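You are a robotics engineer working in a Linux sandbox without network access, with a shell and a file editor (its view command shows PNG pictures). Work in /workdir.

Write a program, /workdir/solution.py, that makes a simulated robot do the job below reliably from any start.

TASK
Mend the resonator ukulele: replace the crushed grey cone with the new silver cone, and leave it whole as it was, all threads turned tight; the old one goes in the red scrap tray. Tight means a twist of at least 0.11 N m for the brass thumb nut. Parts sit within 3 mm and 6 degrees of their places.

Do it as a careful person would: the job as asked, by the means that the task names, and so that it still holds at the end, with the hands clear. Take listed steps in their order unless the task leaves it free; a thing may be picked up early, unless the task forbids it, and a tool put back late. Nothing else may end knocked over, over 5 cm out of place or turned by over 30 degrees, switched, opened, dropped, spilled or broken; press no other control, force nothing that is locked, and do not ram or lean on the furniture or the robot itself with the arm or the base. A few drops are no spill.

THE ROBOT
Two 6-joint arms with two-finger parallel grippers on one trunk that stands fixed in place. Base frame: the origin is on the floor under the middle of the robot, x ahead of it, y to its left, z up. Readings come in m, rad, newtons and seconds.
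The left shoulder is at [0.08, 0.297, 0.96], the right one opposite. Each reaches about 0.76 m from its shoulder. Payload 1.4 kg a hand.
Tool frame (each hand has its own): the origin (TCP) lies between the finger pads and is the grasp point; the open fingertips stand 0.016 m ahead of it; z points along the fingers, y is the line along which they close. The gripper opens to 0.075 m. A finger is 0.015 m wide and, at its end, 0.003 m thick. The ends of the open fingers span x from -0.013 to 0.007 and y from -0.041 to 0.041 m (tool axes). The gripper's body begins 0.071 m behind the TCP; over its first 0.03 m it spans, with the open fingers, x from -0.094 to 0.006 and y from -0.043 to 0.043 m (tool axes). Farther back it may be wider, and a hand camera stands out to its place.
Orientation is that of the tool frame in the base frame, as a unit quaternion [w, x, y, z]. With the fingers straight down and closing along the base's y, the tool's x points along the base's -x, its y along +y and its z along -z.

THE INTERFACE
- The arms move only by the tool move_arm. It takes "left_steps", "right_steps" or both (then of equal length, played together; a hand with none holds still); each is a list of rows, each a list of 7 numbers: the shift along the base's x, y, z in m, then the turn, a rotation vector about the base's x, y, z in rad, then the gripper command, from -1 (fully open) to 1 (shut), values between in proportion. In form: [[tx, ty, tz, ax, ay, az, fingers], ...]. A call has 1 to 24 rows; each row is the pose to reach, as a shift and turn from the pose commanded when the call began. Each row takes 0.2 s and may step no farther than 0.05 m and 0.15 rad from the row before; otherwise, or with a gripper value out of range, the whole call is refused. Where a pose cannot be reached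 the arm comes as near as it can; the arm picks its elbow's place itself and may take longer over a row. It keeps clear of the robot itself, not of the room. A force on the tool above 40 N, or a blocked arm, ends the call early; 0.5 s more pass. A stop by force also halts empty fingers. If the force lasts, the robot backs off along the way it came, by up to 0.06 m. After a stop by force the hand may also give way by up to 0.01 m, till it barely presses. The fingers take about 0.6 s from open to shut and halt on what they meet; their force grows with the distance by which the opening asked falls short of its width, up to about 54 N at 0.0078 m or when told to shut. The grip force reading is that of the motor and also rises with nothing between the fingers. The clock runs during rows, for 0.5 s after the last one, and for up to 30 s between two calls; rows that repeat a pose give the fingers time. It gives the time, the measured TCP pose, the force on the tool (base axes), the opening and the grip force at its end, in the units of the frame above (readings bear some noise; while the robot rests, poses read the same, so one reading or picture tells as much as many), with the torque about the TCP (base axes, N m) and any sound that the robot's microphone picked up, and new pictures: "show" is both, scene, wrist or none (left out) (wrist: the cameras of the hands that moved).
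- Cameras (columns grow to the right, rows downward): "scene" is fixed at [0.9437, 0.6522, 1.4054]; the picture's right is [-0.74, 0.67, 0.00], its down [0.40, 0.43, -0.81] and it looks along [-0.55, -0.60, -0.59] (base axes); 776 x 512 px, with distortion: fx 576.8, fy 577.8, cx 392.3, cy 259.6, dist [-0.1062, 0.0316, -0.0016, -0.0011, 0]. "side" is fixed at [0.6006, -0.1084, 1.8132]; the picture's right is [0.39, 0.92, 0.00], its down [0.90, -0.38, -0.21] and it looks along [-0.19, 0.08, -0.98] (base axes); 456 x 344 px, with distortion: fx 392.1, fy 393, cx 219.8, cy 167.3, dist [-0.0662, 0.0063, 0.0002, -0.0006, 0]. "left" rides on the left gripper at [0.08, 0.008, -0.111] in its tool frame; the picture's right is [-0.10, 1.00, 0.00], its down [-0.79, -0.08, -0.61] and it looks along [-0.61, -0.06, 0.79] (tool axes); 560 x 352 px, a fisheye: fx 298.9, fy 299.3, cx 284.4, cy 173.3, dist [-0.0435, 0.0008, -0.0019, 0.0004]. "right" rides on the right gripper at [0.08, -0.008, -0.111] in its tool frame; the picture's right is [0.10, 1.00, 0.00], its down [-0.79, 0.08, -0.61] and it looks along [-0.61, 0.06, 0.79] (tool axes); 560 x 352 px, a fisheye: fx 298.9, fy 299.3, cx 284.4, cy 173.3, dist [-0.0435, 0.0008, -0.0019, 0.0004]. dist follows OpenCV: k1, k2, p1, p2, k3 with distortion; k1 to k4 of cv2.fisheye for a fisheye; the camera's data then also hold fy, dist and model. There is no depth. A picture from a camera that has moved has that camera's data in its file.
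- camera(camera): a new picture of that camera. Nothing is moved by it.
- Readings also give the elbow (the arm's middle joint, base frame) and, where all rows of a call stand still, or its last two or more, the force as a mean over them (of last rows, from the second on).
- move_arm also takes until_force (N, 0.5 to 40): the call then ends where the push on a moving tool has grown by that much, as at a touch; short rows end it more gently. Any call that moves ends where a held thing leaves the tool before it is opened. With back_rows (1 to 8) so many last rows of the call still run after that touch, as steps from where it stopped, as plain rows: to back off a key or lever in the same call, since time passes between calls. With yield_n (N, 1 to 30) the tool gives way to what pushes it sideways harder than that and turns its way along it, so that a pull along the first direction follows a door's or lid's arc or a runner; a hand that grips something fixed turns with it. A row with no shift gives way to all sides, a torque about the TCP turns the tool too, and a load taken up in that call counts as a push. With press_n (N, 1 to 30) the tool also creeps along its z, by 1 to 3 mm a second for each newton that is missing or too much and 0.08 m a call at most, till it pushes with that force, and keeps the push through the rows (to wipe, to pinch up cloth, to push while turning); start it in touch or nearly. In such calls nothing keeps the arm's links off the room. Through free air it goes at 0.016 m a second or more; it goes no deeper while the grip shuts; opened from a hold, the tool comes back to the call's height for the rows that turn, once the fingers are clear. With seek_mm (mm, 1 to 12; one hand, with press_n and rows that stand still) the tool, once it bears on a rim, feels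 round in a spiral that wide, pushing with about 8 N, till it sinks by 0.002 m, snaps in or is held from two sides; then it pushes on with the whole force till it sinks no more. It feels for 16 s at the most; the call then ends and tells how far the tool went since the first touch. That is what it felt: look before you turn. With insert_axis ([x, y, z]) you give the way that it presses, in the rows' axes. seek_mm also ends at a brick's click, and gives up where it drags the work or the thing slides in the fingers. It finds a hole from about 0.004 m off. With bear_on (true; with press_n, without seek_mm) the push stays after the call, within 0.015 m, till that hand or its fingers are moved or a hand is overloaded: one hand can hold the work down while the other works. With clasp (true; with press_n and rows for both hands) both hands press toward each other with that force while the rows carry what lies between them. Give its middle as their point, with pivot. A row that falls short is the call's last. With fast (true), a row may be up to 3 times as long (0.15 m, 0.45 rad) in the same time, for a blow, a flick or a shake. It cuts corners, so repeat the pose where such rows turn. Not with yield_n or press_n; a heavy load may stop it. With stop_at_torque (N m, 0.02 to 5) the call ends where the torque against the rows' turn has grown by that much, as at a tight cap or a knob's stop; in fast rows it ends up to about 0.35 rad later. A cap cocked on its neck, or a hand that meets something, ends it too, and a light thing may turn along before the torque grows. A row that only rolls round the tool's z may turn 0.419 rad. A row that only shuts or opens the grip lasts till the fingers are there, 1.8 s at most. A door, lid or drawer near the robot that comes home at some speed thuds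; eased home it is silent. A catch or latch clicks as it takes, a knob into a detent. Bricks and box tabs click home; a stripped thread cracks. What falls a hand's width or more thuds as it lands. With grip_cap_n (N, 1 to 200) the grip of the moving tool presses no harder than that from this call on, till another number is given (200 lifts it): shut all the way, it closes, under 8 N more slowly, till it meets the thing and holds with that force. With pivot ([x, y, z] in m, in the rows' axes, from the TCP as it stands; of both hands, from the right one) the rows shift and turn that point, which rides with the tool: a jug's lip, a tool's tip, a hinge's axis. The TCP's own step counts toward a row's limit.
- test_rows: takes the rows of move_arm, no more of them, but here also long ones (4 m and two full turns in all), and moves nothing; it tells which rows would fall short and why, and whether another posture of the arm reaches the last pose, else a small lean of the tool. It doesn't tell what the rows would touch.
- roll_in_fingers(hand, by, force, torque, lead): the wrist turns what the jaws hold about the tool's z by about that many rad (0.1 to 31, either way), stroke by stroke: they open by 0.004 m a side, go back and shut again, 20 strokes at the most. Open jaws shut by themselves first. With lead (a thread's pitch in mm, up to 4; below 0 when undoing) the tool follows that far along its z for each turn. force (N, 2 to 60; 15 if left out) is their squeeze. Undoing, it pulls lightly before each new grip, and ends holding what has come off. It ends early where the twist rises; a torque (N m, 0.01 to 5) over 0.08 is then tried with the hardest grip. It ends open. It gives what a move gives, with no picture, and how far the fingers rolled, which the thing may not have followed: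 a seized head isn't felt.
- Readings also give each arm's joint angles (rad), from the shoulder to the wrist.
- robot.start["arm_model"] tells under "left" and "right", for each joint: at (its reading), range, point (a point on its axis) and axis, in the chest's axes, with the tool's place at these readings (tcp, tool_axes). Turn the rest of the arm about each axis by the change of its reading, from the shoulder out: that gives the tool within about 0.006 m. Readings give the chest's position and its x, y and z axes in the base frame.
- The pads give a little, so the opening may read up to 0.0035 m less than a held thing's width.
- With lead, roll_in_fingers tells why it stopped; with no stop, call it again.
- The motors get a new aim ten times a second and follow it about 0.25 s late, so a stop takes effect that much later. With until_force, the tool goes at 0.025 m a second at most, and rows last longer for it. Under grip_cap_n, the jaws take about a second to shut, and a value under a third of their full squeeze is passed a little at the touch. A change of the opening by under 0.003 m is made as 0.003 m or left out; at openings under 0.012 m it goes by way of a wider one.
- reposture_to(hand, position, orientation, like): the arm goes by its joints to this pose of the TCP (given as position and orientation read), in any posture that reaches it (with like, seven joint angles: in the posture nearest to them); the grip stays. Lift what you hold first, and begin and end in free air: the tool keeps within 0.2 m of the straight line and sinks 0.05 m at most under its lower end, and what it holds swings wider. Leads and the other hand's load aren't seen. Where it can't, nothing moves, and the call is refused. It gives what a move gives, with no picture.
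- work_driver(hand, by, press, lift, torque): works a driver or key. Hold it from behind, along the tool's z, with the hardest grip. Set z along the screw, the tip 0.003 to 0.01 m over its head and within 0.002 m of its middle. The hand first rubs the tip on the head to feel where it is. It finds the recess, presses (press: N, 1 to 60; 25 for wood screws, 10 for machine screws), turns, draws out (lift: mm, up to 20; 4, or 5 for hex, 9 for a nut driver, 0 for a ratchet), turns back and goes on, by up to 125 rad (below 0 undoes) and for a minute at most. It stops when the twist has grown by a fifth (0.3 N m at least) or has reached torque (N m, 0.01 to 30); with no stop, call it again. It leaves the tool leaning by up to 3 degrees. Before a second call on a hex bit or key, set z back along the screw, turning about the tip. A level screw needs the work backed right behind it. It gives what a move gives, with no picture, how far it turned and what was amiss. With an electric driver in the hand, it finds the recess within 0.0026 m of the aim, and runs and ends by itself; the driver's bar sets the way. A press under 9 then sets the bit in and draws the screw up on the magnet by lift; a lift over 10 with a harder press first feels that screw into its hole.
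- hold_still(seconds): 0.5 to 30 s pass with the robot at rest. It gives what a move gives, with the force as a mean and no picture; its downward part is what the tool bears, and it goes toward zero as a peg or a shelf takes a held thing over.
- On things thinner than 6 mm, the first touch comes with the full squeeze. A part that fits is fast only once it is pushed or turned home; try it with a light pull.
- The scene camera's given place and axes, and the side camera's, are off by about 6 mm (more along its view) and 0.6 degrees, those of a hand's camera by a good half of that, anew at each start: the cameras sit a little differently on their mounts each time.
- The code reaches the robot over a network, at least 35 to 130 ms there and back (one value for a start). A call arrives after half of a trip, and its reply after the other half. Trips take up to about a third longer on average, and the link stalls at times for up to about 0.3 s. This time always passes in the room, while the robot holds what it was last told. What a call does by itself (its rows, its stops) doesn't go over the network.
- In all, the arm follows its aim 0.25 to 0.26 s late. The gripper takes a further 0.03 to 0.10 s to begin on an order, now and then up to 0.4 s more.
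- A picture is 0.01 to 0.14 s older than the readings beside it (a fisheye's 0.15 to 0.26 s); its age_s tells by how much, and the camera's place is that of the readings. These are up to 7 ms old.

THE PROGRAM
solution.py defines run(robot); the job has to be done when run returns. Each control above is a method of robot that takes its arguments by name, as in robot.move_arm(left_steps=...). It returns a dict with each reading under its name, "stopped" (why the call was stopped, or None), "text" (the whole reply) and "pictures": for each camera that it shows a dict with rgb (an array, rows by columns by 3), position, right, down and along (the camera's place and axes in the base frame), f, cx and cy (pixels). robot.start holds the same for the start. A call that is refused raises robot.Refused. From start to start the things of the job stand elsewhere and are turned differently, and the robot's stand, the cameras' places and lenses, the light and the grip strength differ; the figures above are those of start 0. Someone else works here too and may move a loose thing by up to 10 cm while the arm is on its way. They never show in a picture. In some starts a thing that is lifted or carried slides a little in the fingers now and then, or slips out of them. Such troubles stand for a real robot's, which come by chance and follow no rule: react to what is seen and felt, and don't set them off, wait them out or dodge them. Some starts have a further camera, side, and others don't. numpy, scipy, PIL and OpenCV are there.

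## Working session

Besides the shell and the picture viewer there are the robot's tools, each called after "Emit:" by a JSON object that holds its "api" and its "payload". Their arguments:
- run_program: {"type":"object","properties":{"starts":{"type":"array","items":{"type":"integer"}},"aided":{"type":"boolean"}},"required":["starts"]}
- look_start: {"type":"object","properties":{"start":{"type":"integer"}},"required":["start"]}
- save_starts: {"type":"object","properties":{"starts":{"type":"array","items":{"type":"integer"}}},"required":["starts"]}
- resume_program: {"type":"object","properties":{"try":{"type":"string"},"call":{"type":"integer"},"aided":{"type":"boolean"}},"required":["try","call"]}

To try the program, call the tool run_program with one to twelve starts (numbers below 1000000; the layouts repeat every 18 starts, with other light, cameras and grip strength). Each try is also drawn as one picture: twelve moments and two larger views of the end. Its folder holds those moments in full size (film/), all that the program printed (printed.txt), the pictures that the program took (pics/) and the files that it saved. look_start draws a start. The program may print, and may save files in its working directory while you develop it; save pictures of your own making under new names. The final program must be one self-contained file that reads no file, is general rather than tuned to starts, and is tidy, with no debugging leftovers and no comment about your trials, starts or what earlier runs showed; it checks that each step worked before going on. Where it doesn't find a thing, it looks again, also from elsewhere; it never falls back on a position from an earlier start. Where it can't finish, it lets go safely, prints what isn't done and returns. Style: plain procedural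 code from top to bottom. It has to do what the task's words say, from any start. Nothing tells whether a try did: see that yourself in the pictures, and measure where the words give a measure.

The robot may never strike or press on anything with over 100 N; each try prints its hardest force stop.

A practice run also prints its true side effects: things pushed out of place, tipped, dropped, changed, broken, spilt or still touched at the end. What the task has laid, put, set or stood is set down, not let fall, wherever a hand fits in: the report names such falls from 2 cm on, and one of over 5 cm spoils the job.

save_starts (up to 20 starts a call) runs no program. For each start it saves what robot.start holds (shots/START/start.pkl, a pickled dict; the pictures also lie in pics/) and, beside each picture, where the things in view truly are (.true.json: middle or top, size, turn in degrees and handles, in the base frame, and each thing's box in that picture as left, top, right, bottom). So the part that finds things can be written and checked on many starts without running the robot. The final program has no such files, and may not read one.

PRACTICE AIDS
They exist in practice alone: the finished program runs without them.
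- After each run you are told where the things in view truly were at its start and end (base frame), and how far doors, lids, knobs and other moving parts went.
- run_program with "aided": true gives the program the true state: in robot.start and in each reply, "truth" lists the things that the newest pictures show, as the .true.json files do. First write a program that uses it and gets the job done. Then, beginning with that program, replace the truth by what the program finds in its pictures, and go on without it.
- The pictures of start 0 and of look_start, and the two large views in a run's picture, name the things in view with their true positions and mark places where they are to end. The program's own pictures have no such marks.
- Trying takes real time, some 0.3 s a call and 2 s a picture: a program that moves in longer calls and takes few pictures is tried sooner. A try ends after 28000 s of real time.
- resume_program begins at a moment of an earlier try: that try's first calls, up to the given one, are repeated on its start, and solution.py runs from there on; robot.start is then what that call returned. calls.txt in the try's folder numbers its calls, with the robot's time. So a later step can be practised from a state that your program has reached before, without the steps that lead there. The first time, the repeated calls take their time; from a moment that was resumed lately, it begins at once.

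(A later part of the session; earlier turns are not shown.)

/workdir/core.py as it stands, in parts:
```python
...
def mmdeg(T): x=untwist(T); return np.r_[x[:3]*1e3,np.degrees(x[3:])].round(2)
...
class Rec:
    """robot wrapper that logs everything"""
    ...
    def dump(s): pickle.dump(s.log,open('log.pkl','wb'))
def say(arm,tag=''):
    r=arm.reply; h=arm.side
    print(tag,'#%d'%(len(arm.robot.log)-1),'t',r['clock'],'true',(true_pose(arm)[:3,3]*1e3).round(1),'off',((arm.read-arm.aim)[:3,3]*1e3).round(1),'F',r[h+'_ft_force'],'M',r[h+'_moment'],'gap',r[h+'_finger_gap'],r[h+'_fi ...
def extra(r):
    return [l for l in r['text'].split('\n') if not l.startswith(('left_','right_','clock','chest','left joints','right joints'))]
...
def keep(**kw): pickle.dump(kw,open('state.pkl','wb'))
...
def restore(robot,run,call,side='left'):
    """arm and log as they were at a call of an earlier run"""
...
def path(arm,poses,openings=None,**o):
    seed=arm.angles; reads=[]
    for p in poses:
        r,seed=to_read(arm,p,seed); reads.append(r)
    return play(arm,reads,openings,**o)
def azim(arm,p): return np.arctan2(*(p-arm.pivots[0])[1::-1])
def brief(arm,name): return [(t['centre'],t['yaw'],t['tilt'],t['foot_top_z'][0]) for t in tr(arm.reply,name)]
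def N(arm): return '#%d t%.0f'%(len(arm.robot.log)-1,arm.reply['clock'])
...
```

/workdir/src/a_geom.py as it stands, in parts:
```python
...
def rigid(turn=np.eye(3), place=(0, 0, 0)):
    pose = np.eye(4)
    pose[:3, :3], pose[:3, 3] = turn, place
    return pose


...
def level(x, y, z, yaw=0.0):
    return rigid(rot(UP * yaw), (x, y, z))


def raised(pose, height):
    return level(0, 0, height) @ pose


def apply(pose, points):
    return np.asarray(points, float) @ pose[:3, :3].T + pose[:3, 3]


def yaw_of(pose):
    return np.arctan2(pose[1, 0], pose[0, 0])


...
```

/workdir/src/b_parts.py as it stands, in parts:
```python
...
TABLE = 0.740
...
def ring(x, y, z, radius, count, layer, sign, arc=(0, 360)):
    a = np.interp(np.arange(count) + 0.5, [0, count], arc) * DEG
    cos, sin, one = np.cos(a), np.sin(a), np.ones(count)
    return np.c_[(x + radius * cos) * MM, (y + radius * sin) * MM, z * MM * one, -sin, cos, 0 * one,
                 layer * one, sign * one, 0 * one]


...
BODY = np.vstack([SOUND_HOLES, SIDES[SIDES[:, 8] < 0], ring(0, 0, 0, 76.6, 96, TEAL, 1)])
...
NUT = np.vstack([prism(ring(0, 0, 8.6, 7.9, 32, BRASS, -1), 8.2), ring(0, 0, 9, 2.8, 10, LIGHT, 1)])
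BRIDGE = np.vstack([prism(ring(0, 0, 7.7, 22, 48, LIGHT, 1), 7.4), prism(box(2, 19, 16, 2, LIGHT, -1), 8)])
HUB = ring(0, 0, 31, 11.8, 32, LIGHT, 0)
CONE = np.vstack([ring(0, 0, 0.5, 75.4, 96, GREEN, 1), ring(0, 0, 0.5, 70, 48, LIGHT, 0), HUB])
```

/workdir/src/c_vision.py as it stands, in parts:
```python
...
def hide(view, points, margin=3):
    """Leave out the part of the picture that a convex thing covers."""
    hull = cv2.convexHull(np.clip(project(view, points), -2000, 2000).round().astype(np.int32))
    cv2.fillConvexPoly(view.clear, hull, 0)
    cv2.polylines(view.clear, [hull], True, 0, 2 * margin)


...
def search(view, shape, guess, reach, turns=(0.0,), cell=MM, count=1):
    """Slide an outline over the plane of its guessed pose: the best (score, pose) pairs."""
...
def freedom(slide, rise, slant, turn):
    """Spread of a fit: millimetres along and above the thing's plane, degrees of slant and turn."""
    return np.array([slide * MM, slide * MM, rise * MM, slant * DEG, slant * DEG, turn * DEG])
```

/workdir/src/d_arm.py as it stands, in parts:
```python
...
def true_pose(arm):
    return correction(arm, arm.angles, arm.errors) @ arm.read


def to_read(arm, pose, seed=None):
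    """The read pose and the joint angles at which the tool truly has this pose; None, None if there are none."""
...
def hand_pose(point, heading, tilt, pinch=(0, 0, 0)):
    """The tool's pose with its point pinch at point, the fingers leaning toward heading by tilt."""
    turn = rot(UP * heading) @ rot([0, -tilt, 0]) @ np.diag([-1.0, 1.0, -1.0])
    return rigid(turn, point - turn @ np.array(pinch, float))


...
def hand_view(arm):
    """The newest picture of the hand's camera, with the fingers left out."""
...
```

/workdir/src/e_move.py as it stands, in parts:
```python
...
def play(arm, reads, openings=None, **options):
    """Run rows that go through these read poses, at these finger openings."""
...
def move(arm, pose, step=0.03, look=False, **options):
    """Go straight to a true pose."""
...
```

View /workdir/v/a.png

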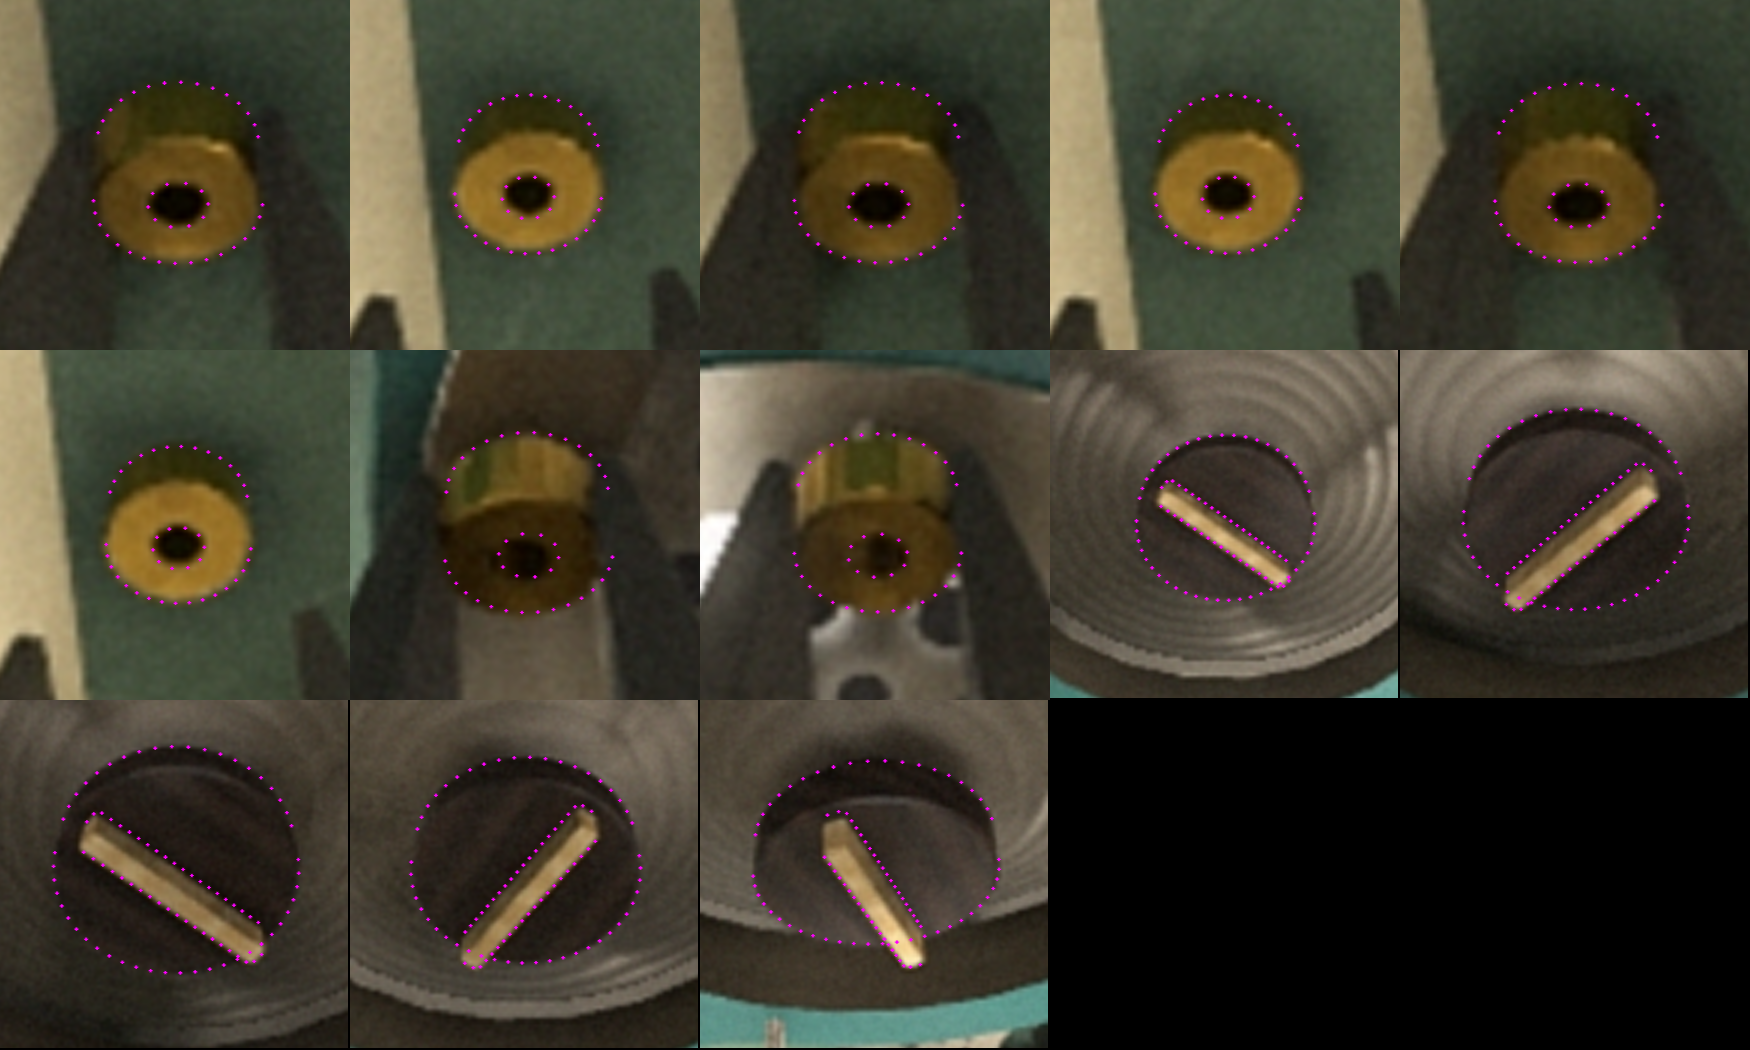

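```bash
cd /workdir; sed -i 's/prism(box(2, 19, 16, 2, LIGHT, -1), 8)/box(1.9, 19, 16, 2, LIGHT, -1)/' src/b_parts.py
cat >> core.py <<'EOF'
def pinch_pose(point,heading,tilt):
    x=0.006*min(tilt/0.9,1)
    return hand_pose(np.array(point)+UP*(0.006-x)*np.sin(tilt),heading,tilt,(x,0,0.016))
def fix(arm,shape,guess,spread,tag='',reach=0,turns=(0.,),v=None):
    v=v or hand_view(arm); g=guess
    if reach: (sc,g),=search(v,shape,guess,reach,turns,cell=0.0007 if reach<0.02 else 0.001)
    P,sh,n=fit([v],shape,g,spread,widths=(5,3,2,2))
    print('   fix',tag,N(arm),round(sh,2),n,mmdeg(inv(guess)@P)); return P
def exact(arm,pose,look=True):
    move(arm,pose); read,_=to_read(arm,pose,arm.angles); a=arm.aim.copy(); a[:3,3]+=read[:3,3]-arm.read[:3,3]
    play(arm,[a]*2,**({'show':'wrist'} if look else {})); print('   exact',N(arm),mmdeg(inv(rigid(place=pose[:3,3]))@true_pose(arm)@inv(rigid(pose[:3,:3]))))
def nudge(arm,shifts,**o):
    a=arm.aim; return play(arm,[level(*s)@a for s in shifts],**o)
def disc_pts(P,r,z0,z1): return apply(P,np.vstack([ring(0,0,z,r,24,0,0)[:,:3] for z in (z0,z1)]))
EOF
cat > solution.py <<'EOF'
import sys; sys.path.insert(0,'/workdir')
from core import *
def run(robot):
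    robot=Rec(robot)
    try: go(robot)
    finally: robot.dump()
def go(robot):
    arm,st=restore(robot,'010_start10',109); robot.log.append(('camera',{},{'pictures':{}})); B=st['B']; F=freedom(3,2,0.4,1)
    # bridge
    hd=yaw_of(B)+np.pi/2; tilt=15*DEG; arm.opening=0.02
    move(arm,raised(true_pose(arm),0.06))
    G=lambda z: pinch_pose(apply(B,UP*z),hd,tilt)
    move(arm,G(0.06),look=True); B=fix(arm,BODY,B,F,'body')
    move(arm,G(0.03),look=True); B=fix(arm,BODY,B,F,'body')
    exact(arm,G(0.0165)); B=fix(arm,BODY,B,F,'body'); Br=fix(arm,BRIDGE,raised(B,0.007),freedom(2,.5,.5,3),'bridge')
    play(arm,[arm.aim]*3,[0.0]*3,show='wrist'); say(arm,'grip'); held=inv(true_pose(arm))@Br
    move(arm,G(0.045),look=True); held=inv(true_pose(arm))@fix(arm,BRIDGE,true_pose(arm)@held,freedom(2,1,2,2),'held'); print(brief(arm,'bridge'),mmdeg(held))
    s=np.array([0.50,0.05,TABLE]); Q=level(*s,azim(arm,s)-np.pi/2)@inv(held)
    move(arm,raised(Q,0.1)); move(arm,raised(Q,0.015),look=True); move(arm,raised(Q,-0.001),look=True); say(arm); print(brief(arm,'bridge'))
    Br=true_pose(arm)@held; play(arm,[arm.aim]*2,[0.02]*2); move(arm,raised(Q,0.03),look=True); Br=fix(arm,BRIDGE,Br,freedom(2,1,.5,3),'parked'); print(brief(arm,'bridge'))
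    move(arm,raised(Q,0.1)); st['Br']=Br
    # old cone
    hd=azim(arm,B[:3,3]); tilt=28*DEG; arm.opening=0.04
    move(arm,G(0.06),look=True); B=fix(arm,BODY,B,F,'body')
    move(arm,G(0.02),look=True); B=fix(arm,BODY,B,F,'body')
    exact(arm,G(-0.002)); B=fix(arm,BODY,B,F,'body')
    play(arm,[arm.aim]*3,[0.02]*3,show='wrist'); say(arm,'grip'); held=inv(true_pose(arm))@raised(B,-0.024)
    move(arm,G(0.03),step=0.006,look=True); say(arm); print(brief(arm,'crushed'))
    move(arm,G(0.06),look=True); held=inv(true_pose(arm))@fix(arm,CONE,true_pose(arm)@held,freedom(2,1,2,.01),'held'); print(brief(arm,'crushed'))
    s=np.array([0.341,-0.192,0.744]); Q=pinch_pose(s+UP*0.022,azim(arm,s),tilt)
    move(arm,raised(Q,0.092),look=True); move(arm,raised(Q,0.015),look=True); move(arm,raised(Q,-0.001),look=True); say(arm); print(brief(arm,'crushed'))
    play(arm,[arm.aim]*2,[0.04]*2); move(arm,raised(Q,0.1),look=True); print(brief(arm,'crushed'))
    # new cone
    tilt=10*DEG; hd=azim(arm,B[:3,3]); move(arm,G(0.08)); move(arm,G(0.04),look=True); B=fix(arm,BODY,B,F,'body')
    C=level(0.314,0.394,TABLE); K=lambda z: pinch_pose(apply(C,UP*z),azim(arm,C[:3,3]),tilt)
    move(arm,K(0.12),look=True); C=fix(arm,CONE,C,freedom(3,2,.3,.01),'cone')
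    move(arm,K(0.045),look=True); C=fix(arm,CONE,C,freedom(3,2,.3,.01),'cone')
    exact(arm,K(0.0225)); C=fix(arm,CONE,C,freedom(3,2,.3,.01),'cone')
    play(arm,[arm.aim]*3,[0.02]*3); say(arm,'grip'); held=inv(true_pose(arm))@C
    move(arm,K(0.04),look=True); held=inv(true_pose(arm))@fix(arm,CONE,true_pose(arm)@held,freedom(2,1,1,.01),'held'); print(brief(arm,'new'))
    move(arm,K(0.115))
    yaw=yaw_of(true_pose(arm)@held)+azim(arm,B[:3,3])-azim(arm,C[:3,3])-yaw_of(B)
    T=lambda z: B@level(0,0,z,yaw)@inv(held)
    for z in (0.03,0.012):
        move(arm,T(z),look=True); v=hand_view(arm); H=fix(arm,CONE,true_pose(arm)@held,freedom(1,.5,.5,.01),'held',v=v)
        hide(v,disc_pts(H,76,0,1)); B=fix(arm,BODY,B,freedom(2,1,.3,.5),'body',v=v); print(mmdeg(inv(B)@H),brief(arm,'new'))
    st.update(B=B,held=held,yaw=yaw); keep(**st)
    exact(arm,T(0.003)); v=hand_view(arm); H=true_pose(arm)@held; hide(v,disc_pts(H,76,0,1)); B=fix(arm,BODY,B,freedom(2,1,.3,.5),'body',v=v); print(mmdeg(inv(B)@H))
    for z in (-0.004,-0.012,-0.025):
        move(arm,T(z),step=0.003,look=True); say(arm); H=fix(arm,CONE,true_pose(arm)@held,freedom(1,1,2,.01),'held'); print(mmdeg(inv(B)@H),brief(arm,'new'))
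        if (inv(B)@H)[2,3]>z+0.004: break
EOF
```

```text
(no output)
```

Emit:
{"api": "resume_program", "payload": {"try": "010_start10", "call": 110, "aided": true}}

```text
start 10: the program ran to its end; ended at 376 s after 39 calls; force stops 0; side effects: ru cone is still touched; picture: runs/011_start10/film.png
truly, at the start (base frame, m): teal resonator ukulele body middle [0.366, 0.102, 0.774], turned -74.0 degrees; new silver cone middle [0.325, 0.389, 0.758], turned -98.0 degrees; round wooden bridge middle [0.356, 0.138, 0.813], turned -74.0 degrees; silver cover plate middle [0.356, 0.138, 0.813], turned -74.0 degrees; brass thumb nut middle [0.332, 0.22, 0.805], turned -74.0 degrees; brass thumb nut middle [0.434, 0.104, 0.805], turned -74.0 degrees; brass thumb nut middle [0.309, 0.067, 0.805], turned -74.0 degrees; crushed grey cone middle [0.356, 0.138, 0.792], turned -74.0 degrees; scrap top [0.345, -0.202, 0.744], turned -89.0 degrees; red scrap tray middle [0.345, -0.202, 0.754], turned -89.0 degrees; polishing cloth middle [0.544, 0.43, 0.76], its own corners [[0.553, 0.39, 0.741], [0.618, 0.45, 0.741], [0.565, 0.371, 0.765], [0.422, 0.464, 0.741]], 22% lying open; brass baseplate middle [0.5, -0.202, 0.747], turned -90.0 degrees; wound coil middle [0.585, -0.192, 0.746], turned -90.0 degrees
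truly, at the end (base frame, m): teal resonator ukulele body middle [0.366, 0.102, 0.774], turned -74.0 degrees; new silver cone middle [0.356, 0.139, 0.814], turned -147.0 degrees; round wooden bridge middle [0.505, 0.05, 0.748], turned -119.0 degrees; silver cover plate middle [0.554, 0.197, 0.755], turned -101.0 degrees; brass thumb nut middle [0.447, 0.315, 0.744], turned -1.0 degrees; brass thumb nut middle [0.487, 0.316, 0.744], turned 161.0 degrees; brass thumb nut middle [0.528, 0.316, 0.744], turned 107.0 degrees; crushed grey cone middle [0.345, -0.19, 0.762], turned -105.0 degrees; scrap top [0.345, -0.202, 0.744], turned -89.0 degrees; steel pole piece middle [0.484, -0.491, 0.759], turned -90.0 degrees; steel pole piece middle [0.484, -0.525, 0.759], turned -90.0 degrees; steel pole piece middle [0.484, -0.559, 0.759], turned -90.0 degrees; steel pole piece middle [0.52, -0.491, 0.759], turned -90.0 degrees; red scrap tray middle [0.345, -0.202, 0.754], turned -89.0 degrees; steel pole piece middle [0.52, -0.525, 0.759], turned -90.0 degrees; pole block middle [0.502, -0.542, 0.747], turned -90.0 degrees
2] M [-0.03, -0.01, 0.01] gap 0.0026 59.0  []
[([0.505, 0.05, 0.749], -118.0, 2, 0.741)]
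   fix parked #122 t333 0.91 79 [ 0.3   0.04  0.91  0.19 -0.31  0.32]
[([0.505, 0.05, 0.748], -119.0, 0, 0.74)]
   fix body #124 t337 0.99 133 [-0.14  1.62  0.17 -0.07 -0.02  0.17]
   fix body #125 t338 0.98 131 [-0.02 -0.6  -0.34 -0.01 -0.03  0.03]
   exact #127 t340 [ 0.04  0.41 -0.45 -0.02  0.19  0.52]
   fix body #127 t340 0.96 136 [ 0.3  -0.31  0.58  0.22 -0.   -0.02]
grip #128 t 341.4 true [346.  144.6 811.3] off [0.2 0.5 1.4] F [-0.5, 0.3, 0.0] M [-0.02, 0.01, 0.01] gap 0.0222 17.0  []
 #129 t 343.5 true [345.  144.9 844.8] off [0.1 0.7 0.4] F [-0.4, 0.2, -0.8] M [-0.01, -0.02, 0.04] gap 0.0222 17.2  []
[([0.354, 0.14, 0.826], -74.0, 0, 0.807)]
   fix held #130 t345 0.73 86 [-1.5  -0.    0.6   0.21  0.2  -0.  ]
[([0.354, 0.14, 0.856], -74.0, 0, 0.837)]
 #133 t 351.1 true [ 338.6 -187.6  787.7] off [-0.1  0.3  5.8] F [-1.6, 3.5, 7.9] M [0.09, 0.06, 0.02] gap 0.0222 17.3  []
[([0.345, -0.19, 0.762], -105.0, 0, 0.744)]
[([0.345, -0.19, 0.762], -105.0, 0, 0.744)]
   fix body #137 t358 0.94 119 [-0.04  0.04 -0.43 -0.33  0.06 -0.33]
   fix cone #138 t361 0.87 113 [ 0.4   0.44 -1.81  0.26  0.22  0.  ]
   fix cone #139 t363 0.9 114 [-0.33 -1.01  0.18  0.59 -0.09 -0.  ]
   exact #141 t365 [-0.54 -0.33 -0.72 -0.05  0.24 -0.04]
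   fix cone #141 t365 0.77 98 [ 0.38 -0.32  0.38  0.02  0.23  0.  ]
grip #142 t 366.2 true [313.1 392.1 777. ] off [-0.4 -0.1  1.1] F [-1.1, 0.8, 0.0] M [0.01, 0.05, -0.03] gap 0.0229 23.1  []
   fix held #143 t367 0.78 85 [ 0.01  0.11  0.37 -0.22  0.15 -0.  ]
[([0.324, 0.389, 0.776], -99.0, 0, 0.758)]
   fix held #145 t371 0.61 67 [-0.12 -0.08 -0.11 -0.15 -0.04 -0.  ]
   fix body #145 t371 1.0 50 [ 0.45  0.18 -0.17  0.01 -0.06 -0.26]
[-0.58  0.82 32.22  0.19  0.01 25.97] [([0.357, 0.139, 0.848], -147.0, 0, 0.829)]
   fix held #146 t373 0.75 83 [-0.04 -0.15  0.12  0.11  0.05  0.  ]
   fix body #146 t373 1.0 58 [-0.49  0.46 -0.15 -0.07 -0.05  0.13]
[-0.73 -0.82 14.92  0.36  0.03 25.61] [([0.356, 0.139, 0.83], -147.0, 0, 0.811)]
   exact #148 t374 [-0.24  0.4  -0.4   0.12 -0.14  0.44]
   fix body #148 t374 1.0 62 [-0.22 -0.05  0.12 -0.02  0.03 -0.01]
[-0.28  0.04  2.49  0.19 -0.   25.61]
 #149 t 375.8 true [347.7 143.8 833.6] off [-0.5  0.5  2.9] F [0.2, -0.6, 0.6] M [0.0, 0.01, 0.0] gap 0.0229 22.8  []
   fix held #149 t376 0.61 66 [-1.55 -0.9   2.64 -0.04 -0.31  0.  ]
[-1.55 -1.63  1.55  0.31 -0.4  25.61] [([0.356, 0.139, 0.814], -147.0, 0, 0.795)]
```

```bash
cd /workdir; cut -c1-200 runs/011*/printed.txt
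```

```text
   fix body #112 t320 1.0 153 [ 0.67 -0.21 -1.13 -0.1  -0.3  -0.06]
   fix body #113 t321 0.99 152 [ 0.39 -0.27  0.26  0.01  0.02 -0.01]
   exact #115 t323 [-0.37  0.9   0.28  0.25 -0.03  0.18]
   fix body #115 t323 1.0 153 [-0.07 -0.53 -0.13  0.09 -0.04  0.06]
   fix bridge #115 t323 0.85 66 [ 0.09  0.14 -0.23  0.34  0.11 -1.  ]
grip #116 t 324.4 true [346.8 140.8 831.2] off [ 0.4 -0.   3.3] F [-0.1, -0.1, 3.7] M [0.01, 0.02, -0.01] gap 0.0026 58.7  []
   fix held #117 t326 0.83 40 [ 0.54  0.57 -0.2   0.99 -0.08  0.53]
[([0.354, 0.139, 0.84], -74.0, 0, 0.831)] [   4.82   -0.19   27.37  120.55 -119.58  -14.89]
 #120 t 330.8 true [497.8  51.8 769.9] off [-0.6  0.8  3.2] F [0.0, 0.0, 0.2] M [-0.03, -0.01, 0.01] gap 0.0026 59.0  []
[([0.505, 0.05, 0.749], -118.0, 2, 0.741)]
   fix parked #122 t333 0.91 79 [ 0.3   0.04  0.91  0.19 -0.31  0.32]
[([0.505, 0.05, 0.748], -119.0, 0, 0.74)]
   fix body #124 t337 0.99 133 [-0.14  1.62  0.17 -0.07 -0.02  0.17]
   fix body #125 t338 0.98 131 [-0.02 -0.6  -0.34 -0.01 -0.03  0.03]
   exact #127 t340 [ 0.04  0.41 -0.45 -0.02  0.19  0.52]
   fix body #127 t340 0.96 136 [ 0.3  -0.31  0.58  0.22 -0.   -0.02]
grip #128 t 341.4 true [346.  144.6 811.3] off [0.2 0.5 1.4] F [-0.5, 0.3, 0.0] M [-0.02, 0.01, 0.01] gap 0.0222 17.0  []
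 #129 t 343.5 true [345.  144.9 844.8] off [0.1 0.7 0.4] F [-0.4, 0.2, -0.8] M [-0.01, -0.02, 0.04] gap 0.0222 17.2  []
[([0.354, 0.14, 0.826], -74.0, 0, 0.807)]
   fix held #130 t345 0.73 86 [-1.5  -0.    0.6   0.21  0.2  -0.  ]
[([0.354, 0.14, 0.856], -74.0, 0, 0.837)]
 #133 t 351.1 true [ 338.6 -187.6  787.7] off [-0.1  0.3  5.8] F [-1.6, 3.5, 7.9] M [0.09, 0.06, 0.02] gap 0.0222 17.3  []
[([0.345, -0.19, 0.762], -105.0, 0, 0.744)]
[([0.345, -0.19, 0.762], -105.0, 0, 0.744)]
   fix body #137 t358 0.94 119 [-0.04  0.04 -0.43 -0.33  0.06 -0.33]
   fix cone #138 t361 0.87 113 [ 0.4   0.44 -1.81  0.26  0.22  0.  ]
   fix cone #139 t363 0.9 114 [-0.33 -1.01  0.18  0.59 -0.09 -0.  ]
   exact #141 t365 [-0.54 -0.33 -0.72 -0.05  0.24 -0.04]
   fix cone #141 t365 0.77 98 [ 0.38 -0.32  0.38  0.02  0.23  0.  ]
grip #142 t 366.2 true [313.1 392.1 777. ] off [-0.4 -0.1  1.1] F [-1.1, 0.8, 0.0] M [0.01, 0.05, -0.03] gap 0.0229 23.1  []
   fix held #143 t367 0.78 85 [ 0.01  0.11  0.37 -0.22  0.15 -0.  ]
[([0.324, 0.389, 0.776], -99.0, 0, 0.758)]
   fix held #145 t371 0.61 67 [-0.12 -0.08 -0.11 -0.15 -0.04 -0.  ]
   fix body #145 t371 1.0 50 [ 0.45  0.18 -0.17  0.01 -0.06 -0.26]
[-0.58  0.82 32.22  0.19  0.01 25.97] [([0.357, 0.139, 0.848], -147.0, 0, 0.829)]
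   fix held #146 t373 0.75 83 [-0.04 -0.15  0.12  0.11  0.05  0.  ]
   fix body #146 t373 1.0 58 [-0.49  0.46 -0.15 -0.07 -0.05  0.13]
[-0.73 -0.82 14.92  0.36  0.03 25.61] [([0.356, 0.139, 0.83], -147.0, 0, 0.811)]
   exact #148 t374 [-0.24  0.4  -0.4   0.12 -0.14  0.44]
   fix body #148 t374 1.0 62 [-0.22 -0.05  0.12 -0.02  0.03 -0.01]
[-0.28  0.04  2.49  0.19 -0.   25.61]
 #149 t 375.8 true [347.7 143.8 833.6] off [-0.5  0.5  2.9] F [0.2, -0.6, 0.6] M [0.0, 0.01, 0.0] gap 0.0229 22.8  []
   fix held #149 t376 0.61 66 [-1.55 -0.9   2.64 -0.04 -0.31  0.  ]
[-1.55 -1.63  1.55  0.31 -0.4  25.61] [([0.356, 0.139, 0.814], -147.0, 0, 0.795)]
```

```bash
cd /workdir; cat >> core.py <<'EOF'
def seat(arm,Q,held,B,drop,tag,name,off=(0,0,0)):
    """Q seated pose of the thing; drop = height at which it meets the pin"""
    T=lambda z: level(*off)@raised(Q,z)@inv(held)
    exact(arm,T(drop+0.002),look=False); base=raised(arm.aim,0)
    rel=lambda: mmdeg(inv(Q)@true_pose(arm)@held)
    print(tag,'over',N(arm),rel())
    nudge(arm,[(0,0,-z) for z in np.linspace(0,drop+0.002+0.003,5)[1:]],show='wrist'); print(tag,'down',N(arm),rel(),arm.reply['left_ft_force'],brief(arm,name))
    for r in (0.002,0.0035):
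        if rel()[2]<1.5: break
        nudge(arm,[(r*np.cos(a),r*np.sin(a),0) for a in np.arange(12)*np.pi/4]+[(0,0,0)],show='wrist'); print(tag,'wiggle',N(arm),rel(),arm.reply['left_ft_force'],brief(arm,name))
EOF
cat > solution.py <<'EOF'
import sys; sys.path.insert(0,'/workdir')
from core import *
def run(robot):
    robot=Rec(robot)
    try: go(robot)
    finally: robot.dump()
def go(robot):
    arm,st=restore(robot,'011_start10',149); B,held,yaw,Br=st['B'],st['held'],st['yaw'],st['Br']; F=freedom(3,2,0.4,1)
    T=lambda z: B@level(0,0,z,yaw)@inv(held)
    for z in (-0.014,-0.027):
        move(arm,T(z),step=0.003,look=True); say(arm); print(mmdeg(inv(B)@true_pose(arm)@held),brief(arm,'new'))
    play(arm,[arm.aim]*2,[0.04]*2); move(arm,T(0.01),look=True); B=fix(arm,BODY,B,F,'body'); print(brief(arm,'new'))
    hd=yaw_of(B)+np.pi/2; tilt=15*DEG; G=lambda z: pinch_pose(apply(B,UP*z),hd,tilt)
    move(arm,G(0.03),look=True); B=fix(arm,BODY,B,F,'body'); C=fix(arm,HUB,raised(B,-0.024),freedom(1.5,.2,.01,.01),'hub'); pin=inv(B)@C
    move(arm,G(0.06)); arm.opening=0.02
    K=lambda z: pinch_pose(apply(Br,UP*z),yaw_of(Br)+np.pi/2,tilt)
    move(arm,K(0.11)); move(arm,K(0.025),look=True); Br=fix(arm,BRIDGE,Br,freedom(3,2,.3,3),'bridge')
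    exact(arm,K(0.0095)); Br=fix(arm,BRIDGE,Br,freedom(2,1,.3,2),'bridge')
    play(arm,[arm.aim]*3,[0.0]*3); held=inv(true_pose(arm))@Br
    move(arm,K(0.025),look=True); held=inv(true_pose(arm))@fix(arm,BRIDGE,true_pose(arm)@held,freedom(2,1,2,2),'held'); print(mmdeg(held),brief(arm,'bridge'))
    move(arm,K(0.11)); 
    for z in (0.05,0.022):
        move(arm,raised(B,z)@inv(held),look=True); v=hand_view(arm); H=fix(arm,BRIDGE,true_pose(arm)@held,freedom(1,.5,1,1),'held',v=v); hide(v,disc_pts(H,23,0,16)); B=fix(arm,BODY,B,F,'body',v=v)
    st.update(B=B,held=held,pin=pin); keep(**st); print('bridge hover',N(arm))
    seat(arm,raised(B@pin,0.031),held,B,0.006,'bridge','bridge')
    play(arm,[arm.aim]*2,[0.02]*2); move(arm,G(0.04),look=True); B=fix(arm,BODY,B,F,'body'); fix(arm,BRIDGE,raised(B,0.007),freedom(2,2,2,3),'bridge'); print(brief(arm,'bridge'))
    # plate
    move(arm,G(0.065)); arm.opening=0.034
    Pl=level(0.548,0.2,TABLE,-101*DEG); K=lambda z: pinch_pose(apply(Pl,UP*z),yaw_of(Pl)+np.pi/2,tilt)
    move(arm,K(0.11)); move(arm,K(0.05),look=True); Pl=fix(arm,PLATE,Pl,freedom(3,3,1,3),'plate',0.015,np.arange(-4,5,2)*DEG)
    exact(arm,K(0.019)); Pl=fix(arm,PLATE,Pl,freedom(3,3,1,3),'plate')
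    play(arm,[arm.aim]*3,[0.014]*3); held=inv(true_pose(arm))@Pl
    move(arm,K(0.035),look=True); held=inv(true_pose(arm))@fix(arm,PLATE,true_pose(arm)@held,freedom(2,2,2,2),'held'); print(brief(arm,'cover'))
    move(arm,K(0.122))
    for z in (0.04,0.018):
        move(arm,raised(B,z)@inv(held),look=True); v=hand_view(arm); H=fix(arm,PLATE,true_pose(arm)@held,freedom(1,1,1,1),'held',v=v); held=inv(true_pose(arm))@H
        hide(v,disc_pts(H,95,0,1)); B=fix(arm,BODY,B,freedom(2,1,.3,.5),'body',v=v)
    st.update(B2=B,held2=held); keep(**st); print('plate hover',N(arm))
    seat(arm,B,held,B,0.010,'plate','cover')
    play(arm,[arm.aim]*2,[0.034]*2); move(arm,G(0.06),look=True); B=fix(arm,COVERED_BODY,B,F,'body'); print(brief(arm,'cover'),brief(arm,'body'))
    st.update(B3=B); keep(**st)
EOF
```

```text
(no output)
```

Emit:
{"api": "resume_program", "payload": {"try": "011_start10", "call": 149, "aided": true}}

```text
start 10: the program ran to its end; ended at 424 s after 35 calls; force stops 0; side effects: none; picture: runs/012_start10/film.png
truly, at the start (base frame, m): teal resonator ukulele body middle [0.366, 0.102, 0.774], turned -74.0 degrees; new silver cone middle [0.325, 0.389, 0.758], turned -98.0 degrees; round wooden bridge middle [0.356, 0.138, 0.813], turned -74.0 degrees; silver cover plate middle [0.356, 0.138, 0.813], turned -74.0 degrees; brass thumb nut middle [0.332, 0.22, 0.805], turned -74.0 degrees; brass thumb nut middle [0.434, 0.104, 0.805], turned -74.0 degrees; brass thumb nut middle [0.309, 0.067, 0.805], turned -74.0 degrees; crushed grey cone middle [0.356, 0.138, 0.792], turned -74.0 degrees; scrap top [0.345, -0.202, 0.744], turned -89.0 degrees; red scrap tray middle [0.345, -0.202, 0.754], turned -89.0 degrees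; polishing cloth middle [0.544, 0.43, 0.76], its own corners [[0.553, 0.39, 0.741], [0.618, 0.45, 0.741], [0.565, 0.371, 0.765], [0.422, 0.464, 0.741]], 22% lying open; brass baseplate middle [0.5, -0.202, 0.747], turned -90.0 degrees; wound coil middle [0.585, -0.192, 0.746], turned -90.0 degrees
truly, at the end (base frame, m): teal resonator ukulele body middle [0.366, 0.102, 0.774], turned -74.0 degrees; new silver cone middle [0.357, 0.139, 0.792], turned -147.0 degrees; round wooden bridge middle [0.356, 0.139, 0.813], turned -74.0 degrees; silver cover plate middle [0.356, 0.139, 0.813], turned -74.0 degrees; brass thumb nut middle [0.447, 0.315, 0.744], turned -1.0 degrees; brass thumb nut middle [0.487, 0.316, 0.744], turned 161.0 degrees; brass thumb nut middle [0.528, 0.316, 0.744], turned 107.0 degrees; crushed grey cone middle [0.345, -0.19, 0.762], turned -105.0 degrees; scrap top [0.345, -0.202, 0.744], turned -89.0 degrees; steel pole piece middle [0.484, -0.491, 0.759], turned -90.0 degrees; steel pole piece middle [0.484, -0.525, 0.759], turned -90.0 degrees; steel pole piece middle [0.484, -0.559, 0.759], turned -90.0 degrees; steel pole piece middle [0.52, -0.491, 0.759], turned -90.0 degrees; red scrap tray middle [0.345, -0.202, 0.754], turned -89.0 degrees; steel pole piece middle [0.52, -0.525, 0.759], turned -90.0 degrees; pole block middle [0.502, -0.542, 0.747], turned -90.0 degrees
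48.  143.5 811.4] off [-0.2  0.5  4. ] F [0.1, -0.3, 8.5] M [0.16, -0.04, 0.05] gap 0.0229 22.6  []
[ -0.5    0.13 -23.08   0.26  -0.06  25.71] [([0.357, 0.139, 0.792], -147.0, 0, 0.774)]
   fix body #153 t383 0.98 124 [ 0.47 -0.77  1.22  0.2   0.07  0.04]
[([0.357, 0.139, 0.792], -147.0, 0, 0.774)]
   fix body #154 t385 0.98 151 [ 0.07 -0.68  0.14  0.08  0.08 -0.  ]
   fix hub #154 t385 0.88 28 [-0.05  0.62 -0.01 -0.    0.   -0.  ]
   fix bridge #157 t390 0.89 74 [-0.19 -0.92 -0.6   0.09 -0.09  0.19]
   exact #159 t392 [-0.21  0.37 -0.39  0.2   0.3   0.18]
   fix bridge #159 t392 0.86 66 [-0.53  0.45 -0.81  0.12 -0.06  0.12]
   fix held #161 t394 0.72 34 [ 0.83 -0.1  -0.09  1.1   0.22  0.01]
[   4.22   -0.11   26.78  120.21 -120.2   -14.42] [([0.504, 0.05, 0.76], -118.0, 0, 0.752)]
   fix held #163 t398 0.98 46 [ 0.07  0.32 -0.19  0.19 -0.22 -0.12]
   fix body #163 t398 1.0 143 [-1.15  1.51 -0.32  0.04 -0.08  0.3 ]
   fix held #164 t399 0.89 42 [ 0.02  0.28 -0.13  0.4   0.02 -0.2 ]
   fix body #164 t399 0.99 153 [ 0.02 -0.77 -0.26 -0.2   0.15 -0.05]
bridge hover #164 t399
   exact #166 t401 [-0.32 -0.32 -0.43 -0.04 -0.05 -0.14]
bridge over #166 t401 [ 0.27 -0.41  7.57  0.04 -0.05 -0.14]
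bridge down #167 t402 [-0.01 -0.64 -1.15  0.04 -0.06 -0.03] [-1.2, 0.9, 9.0] [([0.356, 0.139, 0.813], -74.0, 1, 0.804)]
   fix body #169 t405 0.99 148 [ 1.01 -0.35  0.34  0.15  0.   -0.23]
   fix bridge #169 t405 0.93 77 [-0.92  0.83 -0.3   0.98 -0.51 -0.15]
[([0.356, 0.139, 0.813], -74.0, 0, 0.805)]
   fix plate #172 t409 0.95 352 [ 0.3  -0.23  0.64  0.06  0.29 -0.01]
   exact #174 t411 [-1.66  0.67 -1.18  0.04  0.06  0.29]
   fix plate #174 t411 0.89 308 [ 0.23 -0.26  0.07  0.07  0.02 -0.05]
   fix held #176 t414 0.9 322 [-0.42  0.16  0.15  0.02  0.11 -0.06]
[([0.552, 0.198, 0.768], -101.0, 1, 0.752)]
   fix held #178 t417 0.89 321 [-0.   -0.05  0.03  0.01 -0.02 -0.02]
   fix body #178 t417 1.0 49 [-0.88  1.48  0.09 -0.05 -0.05  0.07]
   fix held #179 t419 0.9 323 [ 0.02 -0.08  0.07 -0.11  0.02 -0.  ]
   fix body #179 t419 1.0 68 [-0.22 -0.2   0.05 -0.03 -0.01 -0.09]
plate hover #179 t419
   exact #181 t420 [-0.85  0.12 -0.71  0.3   0.49 -0.18]
plate over #181 t420 [-0.56 -1.05 11.27 -0.39  0.43 -0.18]
plate down #182 t422 [-0.32 -0.55 -0.57 -0.39  0.28  0.05] [-1.3, 0.0, 8.7] [([0.356, 0.139, 0.813], -74.0, 0, 0.798)]
   fix body #184 t424 0.98 419 [ 0.68 -0.73  0.18  0.15  0.13 -0.19]
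[([0.356, 0.139, 0.813], -74.0, 0, 0.798)] [([0.366, 0.102, 0.774], -74.0, 0, 0.74)]
```

```bash
cd /workdir; cut -c1-200 runs/012*/printed.txt | head -30
```

```text
 #150 t 377.6 true [347.5 143.6 822.4] off [-0.7  0.5  1.8] F [-1.3, 0.2, 0.2] M [0.01, -0.01, -0.01] gap 0.0229 23.0  []
[ -0.75  -0.36 -12.17   0.26   0.11  25.72] [([0.356, 0.139, 0.803], -147.0, 0, 0.784)]
 #151 t 379.6 true [348.  143.5 811.4] off [-0.2  0.5  4. ] F [0.1, -0.3, 8.5] M [0.16, -0.04, 0.05] gap 0.0229 22.6  []
[ -0.5    0.13 -23.08   0.26  -0.06  25.71] [([0.357, 0.139, 0.792], -147.0, 0, 0.774)]
   fix body #153 t383 0.98 124 [ 0.47 -0.77  1.22  0.2   0.07  0.04]
[([0.357, 0.139, 0.792], -147.0, 0, 0.774)]
   fix body #154 t385 0.98 151 [ 0.07 -0.68  0.14  0.08  0.08 -0.  ]
   fix hub #154 t385 0.88 28 [-0.05  0.62 -0.01 -0.    0.   -0.  ]
   fix bridge #157 t390 0.89 74 [-0.19 -0.92 -0.6   0.09 -0.09  0.19]
   exact #159 t392 [-0.21  0.37 -0.39  0.2   0.3   0.18]
   fix bridge #159 t392 0.86 66 [-0.53  0.45 -0.81  0.12 -0.06  0.12]
   fix held #161 t394 0.72 34 [ 0.83 -0.1  -0.09  1.1   0.22  0.01]
[   4.22   -0.11   26.78  120.21 -120.2   -14.42] [([0.504, 0.05, 0.76], -118.0, 0, 0.752)]
   fix held #163 t398 0.98 46 [ 0.07  0.32 -0.19  0.19 -0.22 -0.12]
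   fix body #163 t398 1.0 143 [-1.15  1.51 -0.32  0.04 -0.08  0.3 ]
   fix held #164 t399 0.89 42 [ 0.02  0.28 -0.13  0.4   0.02 -0.2 ]
   fix body #164 t399 0.99 153 [ 0.02 -0.77 -0.26 -0.2   0.15 -0.05]
bridge hover #164 t399
   exact #166 t401 [-0.32 -0.32 -0.43 -0.04 -0.05 -0.14]
bridge over #166 t401 [ 0.27 -0.41  7.57  0.04 -0.05 -0.14]
bridge down #167 t402 [-0.01 -0.64 -1.15  0.04 -0.06 -0.03] [-1.2, 0.9, 9.0] [([0.356, 0.139, 0.813], -74.0, 1, 0.804)]
   fix body #169 t405 0.99 148 [ 1.01 -0.35  0.34  0.15  0.   -0.23]
   fix bridge #169 t405 0.93 77 [-0.92  0.83 -0.3   0.98 -0.51 -0.15]
[([0.356, 0.139, 0.813], -74.0, 0, 0.805)]
   fix plate #172 t409 0.95 352 [ 0.3  -0.23  0.64  0.06  0.29 -0.01]
   exact #174 t411 [-1.66  0.67 -1.18  0.04  0.06  0.29]
   fix plate #174 t411 0.89 308 [ 0.23 -0.26  0.07  0.07  0.02 -0.05]
   fix held #176 t414 0.9 322 [-0.42  0.16  0.15  0.02  0.11 -0.06]
[([0.552, 0.198, 0.768], -101.0, 1, 0.752)]
   fix held #178 t417 0.89 321 [-0.   -0.05  0.03  0.01 -0.02 -0.02]
```

```bash
cd /workdir
cat > solution.py <<'EOF'
import sys; sys.path.insert(0,'/workdir')
from core import *
def run(robot):
    robot=Rec(robot)
    try: go(robot)
    finally: robot.dump()
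def go(robot):
    arm,st=restore(robot,'012_start10',184); B=st['B3']; F=freedom(3,2,0.4,1); tilt=10*DEG; arm.opening=0.026
    Nt=level(0.440,0.319,TABLE); K=lambda z: pinch_pose(apply(Nt,UP*z),azim(arm,Nt[:3,3]),tilt)
    move(arm,K(0.11)); move(arm,K(0.025),look=True); Nt=fix(arm,NUT,Nt,freedom(3,.3,.1,.01),'nut',0.012)
    exact(arm,K(0.002)); Nt=fix(arm,NUT,Nt,freedom(3,.3,.1,.01),'nut')
    play(arm,[arm.aim]*3,[0.012]*3,show='wrist'); Nt=fix(arm,NUT,Nt,freedom(3,.3,.1,.01),'nut'); held=inv(true_pose(arm))@Nt; print(mmdeg(held))
    move(arm,K(0.11))
    p=apply(B,STUDS[0]); az=azim(arm,p); H=112*DEG
    yaw=yaw_of(Nt)+az+H-azim(arm,Nt[:3,3])-yaw_of(B); Q=lambda z: B@level(*STUDS[0,:2],z,yaw)
    for z in (0.04,0.016):
        move(arm,Q(z)@inv(held),look=True); v=hand_view(arm); Hn=fix(arm,NUT,true_pose(arm)@held,freedom(1,.3,.1,.01),'held',v=v); B=fix(arm,COVERED_BODY,B,F,'body',v=v)
    st.update(B4=B,held4=held,yaw4=yaw); keep(**st); print('nut hover',N(arm))
    seat(arm,Q(0.007),held,B,0.003,'nut','nut')
    P=lambda h,z: pinch_pose(apply(B,STUDS[0]+UP*z),az+h,tilt)
    hs=np.linspace(H,-H,10); dz=0.0008*H/np.pi*0.93; z=0.0075
    for s in range(14):
        poses=[P(h,max(z-dz*i/9,0.003)) for i,h in enumerate(hs)][1:]; z=max(z-dz,0.003)
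        path(arm,poses+poses[-1:],[0.013]*10,fast=True,show='wrist'); print(s,N(arm),'M',arm.reply['left_moment'],'F',arm.reply['left_ft_force'],arm.gap,arm.reply['left_finger_force'],brief(arm,'nut')[:1],brief(arm,'body'),extra(arm.reply))
        B,sh,n=fit([hand_view(arm)],COVERED_BODY,B,F); 
        if s>=10:
            Ms=[robot.hold_still(seconds=0.5)['left_moment'][2] for _ in range(5)]; print('    Mz',Ms)
        path(arm,[P(h,z) for h in hs[::-1][1:]],[0.023]*9,fast=True)
    st.update(B5=B); keep(**st)
EOF
```

```text
(no output)
```

Emit:
{"api": "resume_program", "payload": {"try": "012_start10", "call": 184, "aided": true}}

```text
start 10: the program ran to its end; ended at 533 s after 59 calls; force stops 0; side effects: none; picture: runs/013_start10/film.png
truly, at the start (base frame, m): teal resonator ukulele body middle [0.366, 0.102, 0.774], turned -74.0 degrees; new silver cone middle [0.325, 0.389, 0.758], turned -98.0 degrees; round wooden bridge middle [0.356, 0.138, 0.813], turned -74.0 degrees; silver cover plate middle [0.356, 0.138, 0.813], turned -74.0 degrees; brass thumb nut middle [0.332, 0.22, 0.805], turned -74.0 degrees; brass thumb nut middle [0.434, 0.104, 0.805], turned -74.0 degrees; brass thumb nut middle [0.309, 0.067, 0.805], turned -74.0 degrees; crushed grey cone middle [0.356, 0.138, 0.792], turned -74.0 degrees; scrap top [0.345, -0.202, 0.744], turned -89.0 degrees; red scrap tray middle [0.345, -0.202, 0.754], turned -89.0 degrees; polishing cloth middle [0.544, 0.43, 0.76], its own corners [[0.553, 0.39, 0.741], [0.618, 0.45, 0.741], [0.565, 0.371, 0.765], [0.422, 0.464, 0.741]], 22% lying open; brass baseplate middle [0.5, -0.202, 0.747], turned -90.0 degrees; wound coil middle [0.585, -0.192, 0.746], turned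 -90.0 degrees
truly, at the end (base frame, m): teal resonator ukulele body middle [0.367, 0.103, 0.774], turned -74.0 degrees; new silver cone middle [0.357, 0.139, 0.792], turned -148.0 degrees; round wooden bridge middle [0.357, 0.14, 0.813], turned -74.0 degrees; silver cover plate middle [0.357, 0.139, 0.813], turned -74.0 degrees; brass thumb nut middle [0.334, 0.221, 0.805], turned 66.0 degrees; brass thumb nut middle [0.487, 0.316, 0.744], turned 161.0 degrees; brass thumb nut middle [0.528, 0.316, 0.744], turned 107.0 degrees; crushed grey cone middle [0.345, -0.19, 0.762], turned -105.0 degrees; scrap top [0.345, -0.202, 0.744], turned -89.0 degrees; steel pole piece middle [0.484, -0.491, 0.759], turned -90.0 degrees; steel pole piece middle [0.484, -0.525, 0.759], turned -90.0 degrees; steel pole piece middle [0.484, -0.559, 0.759], turned -90.0 degrees; polishing cloth middle [0.544, 0.43, 0.76], its own corners [[0.553, 0.39, 0.741], [0.618, 0.45, 0.741], [0.565, 0.371, 0.765], [0.422, 0.464, 0.741]], 22% lying open; steel pole piece middle [0.52, -0.491, 0.759], turned -90.0 degrees; red scrap tray middle [0.345, -0.202, 0.754], turned -89.0 degrees; steel pole piece middle [0.52, -0.525, 0.759], turned -90.0 degrees
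79 -0.16  0.1   0.18]
nut down #195 t441 [-1.14  0.6   0.39 -0.16  0.44  0.1 ] [-0.8, 0.5, 12.4] [([0.332, 0.22, 0.81], 90.0, 0, 0.805), ([0.487, 0.316, 0.744], 161.0, 0, 0.74), ([0.528, 0.316, 0.744], 107.0, 0, 0.74)]
0 #196 t444 M [-0.01, 0.07, 0.05] F [2.4, -0.6, 5.8] 0.015 17.9 [([0.332, 0.22, 0.809], -135.0, 0, 0.805)] [([0.366, 0.102, 0.774], -74.0, 0, 0.74)] []
1 #198 t448 M [-0.05, -0.09, 0.03] F [-0.9, -0.6, 0.0] 0.015 16.8 [([0.332, 0.22, 0.809], 2.0, 0, 0.804)] [([0.366, 0.102, 0.774], -74.0, 0, 0.74)] []
2 #200 t454 M [-0.04, -0.07, 0.01] F [-1.9, -0.3, 0.5] 0.0152 17.5 [([0.332, 0.22, 0.808], 138.0, 0, 0.804)] [([0.366, 0.102, 0.774], -74.0, 0, 0.74)] []
3 #202 t458 M [0.03, 0.08, 0.0] F [0.4, -0.9, 1.8] 0.0152 16.8 [([0.333, 0.22, 0.808], -85.0, 0, 0.803)] [([0.366, 0.102, 0.774], -74.0, 0, 0.74)] []
4 #204 t464 M [0.0, 0.05, -0.02] F [0.1, -1.6, 1.2] 0.0152 16.6 [([0.333, 0.22, 0.807], 57.0, 0, 0.803)] [([0.366, 0.102, 0.774], -74.0, 0, 0.74)] []
5 #206 t469 M [-0.01, 0.0, -0.03] F [0.1, -0.8, 1.4] 0.015 15.9 [([0.333, 0.22, 0.807], -162.0, 0, 0.802)] [([0.366, 0.103, 0.774], -74.0, 0, 0.74)] []
6 #208 t474 M [-0.05, 0.0, 0.04] F [1.4, 0.1, 1.7] 0.0145 9.7 [([0.333, 0.22, 0.806], -15.0, 0, 0.802)] [([0.366, 0.103, 0.774], -74.0, 0, 0.74)] []
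7 #210 t479 M [-0.03, 0.08, 0.03] F [0.0, -0.6, 1.7] 0.0143 12.3 [([0.333, 0.22, 0.806], 121.0, 0, 0.801)] [([0.367, 0.103, 0.774], -74.0, 0, 0.74)] []
8 #212 t484 M [-0.07, -0.07, 0.04] F [-1.0, -0.1, 0.0] 0.0143 12.1 [([0.333, 0.22, 0.805], -104.0, 0, 0.801)] [([0.367, 0.103, 0.774], -74.0, 0, 0.74)] []
9 #214 t489 M [-0.01, -0.03, 0.08] F [0.2, -0.8, 1.2] 0.0143 12.5 [([0.333, 0.221, 0.805], 77.0, 0, 0.8)] [([0.367, 0.103, 0.774], -74.0, 0, 0.74)] []
10 #216 t494 M [-0.01, -0.01, -0.07] F [-1.2, 0.4, -0.2] 0.0145 15.8 [([0.333, 0.221, 0.805], 69.0, 0, 0.8)] [([0.367, 0.103, 0.774], -74.0, 0, 0.74)] []
    Mz [0.0, 0.01, 0.0, 0.0, -0.03]
11 #223 t504 M [-0.02, -0.03, -0.02] F [-1.2, 0.6, -0.4] 0.0145 18.2 [([0.333, 0.221, 0.805], 67.0, 0, 0.8)] [([0.367, 0.103, 0.774], -74.0, 0, 0.74)] []
    Mz [-0.07, -0.01, 0.03, 0.0, -0.04]
12 #230 t515 M [-0.05, -0.07, 0.01] F [-0.5, -0.6, 0.0] 0.0147 17.2 [([0.334, 0.221, 0.805], 66.0, 0, 0.8)] [([0.367, 0.103, 0.774], -74.0, 0, 0.74)] []
    Mz [-0.01, 0.0, -0.03, -0.01, -0.02]
13 #237 t525 M [0.0, 0.03, 0.02] F [1.0, -1.0, 0.9] 0.0147 16.9 [([0.334, 0.221, 0.805], 66.0, 0, 0.8)] [([0.367, 0.103, 0.774], -74.0, 0, 0.74)] []
    Mz [0.01, 0.0, 0.0, -0.01, -0.01]
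```

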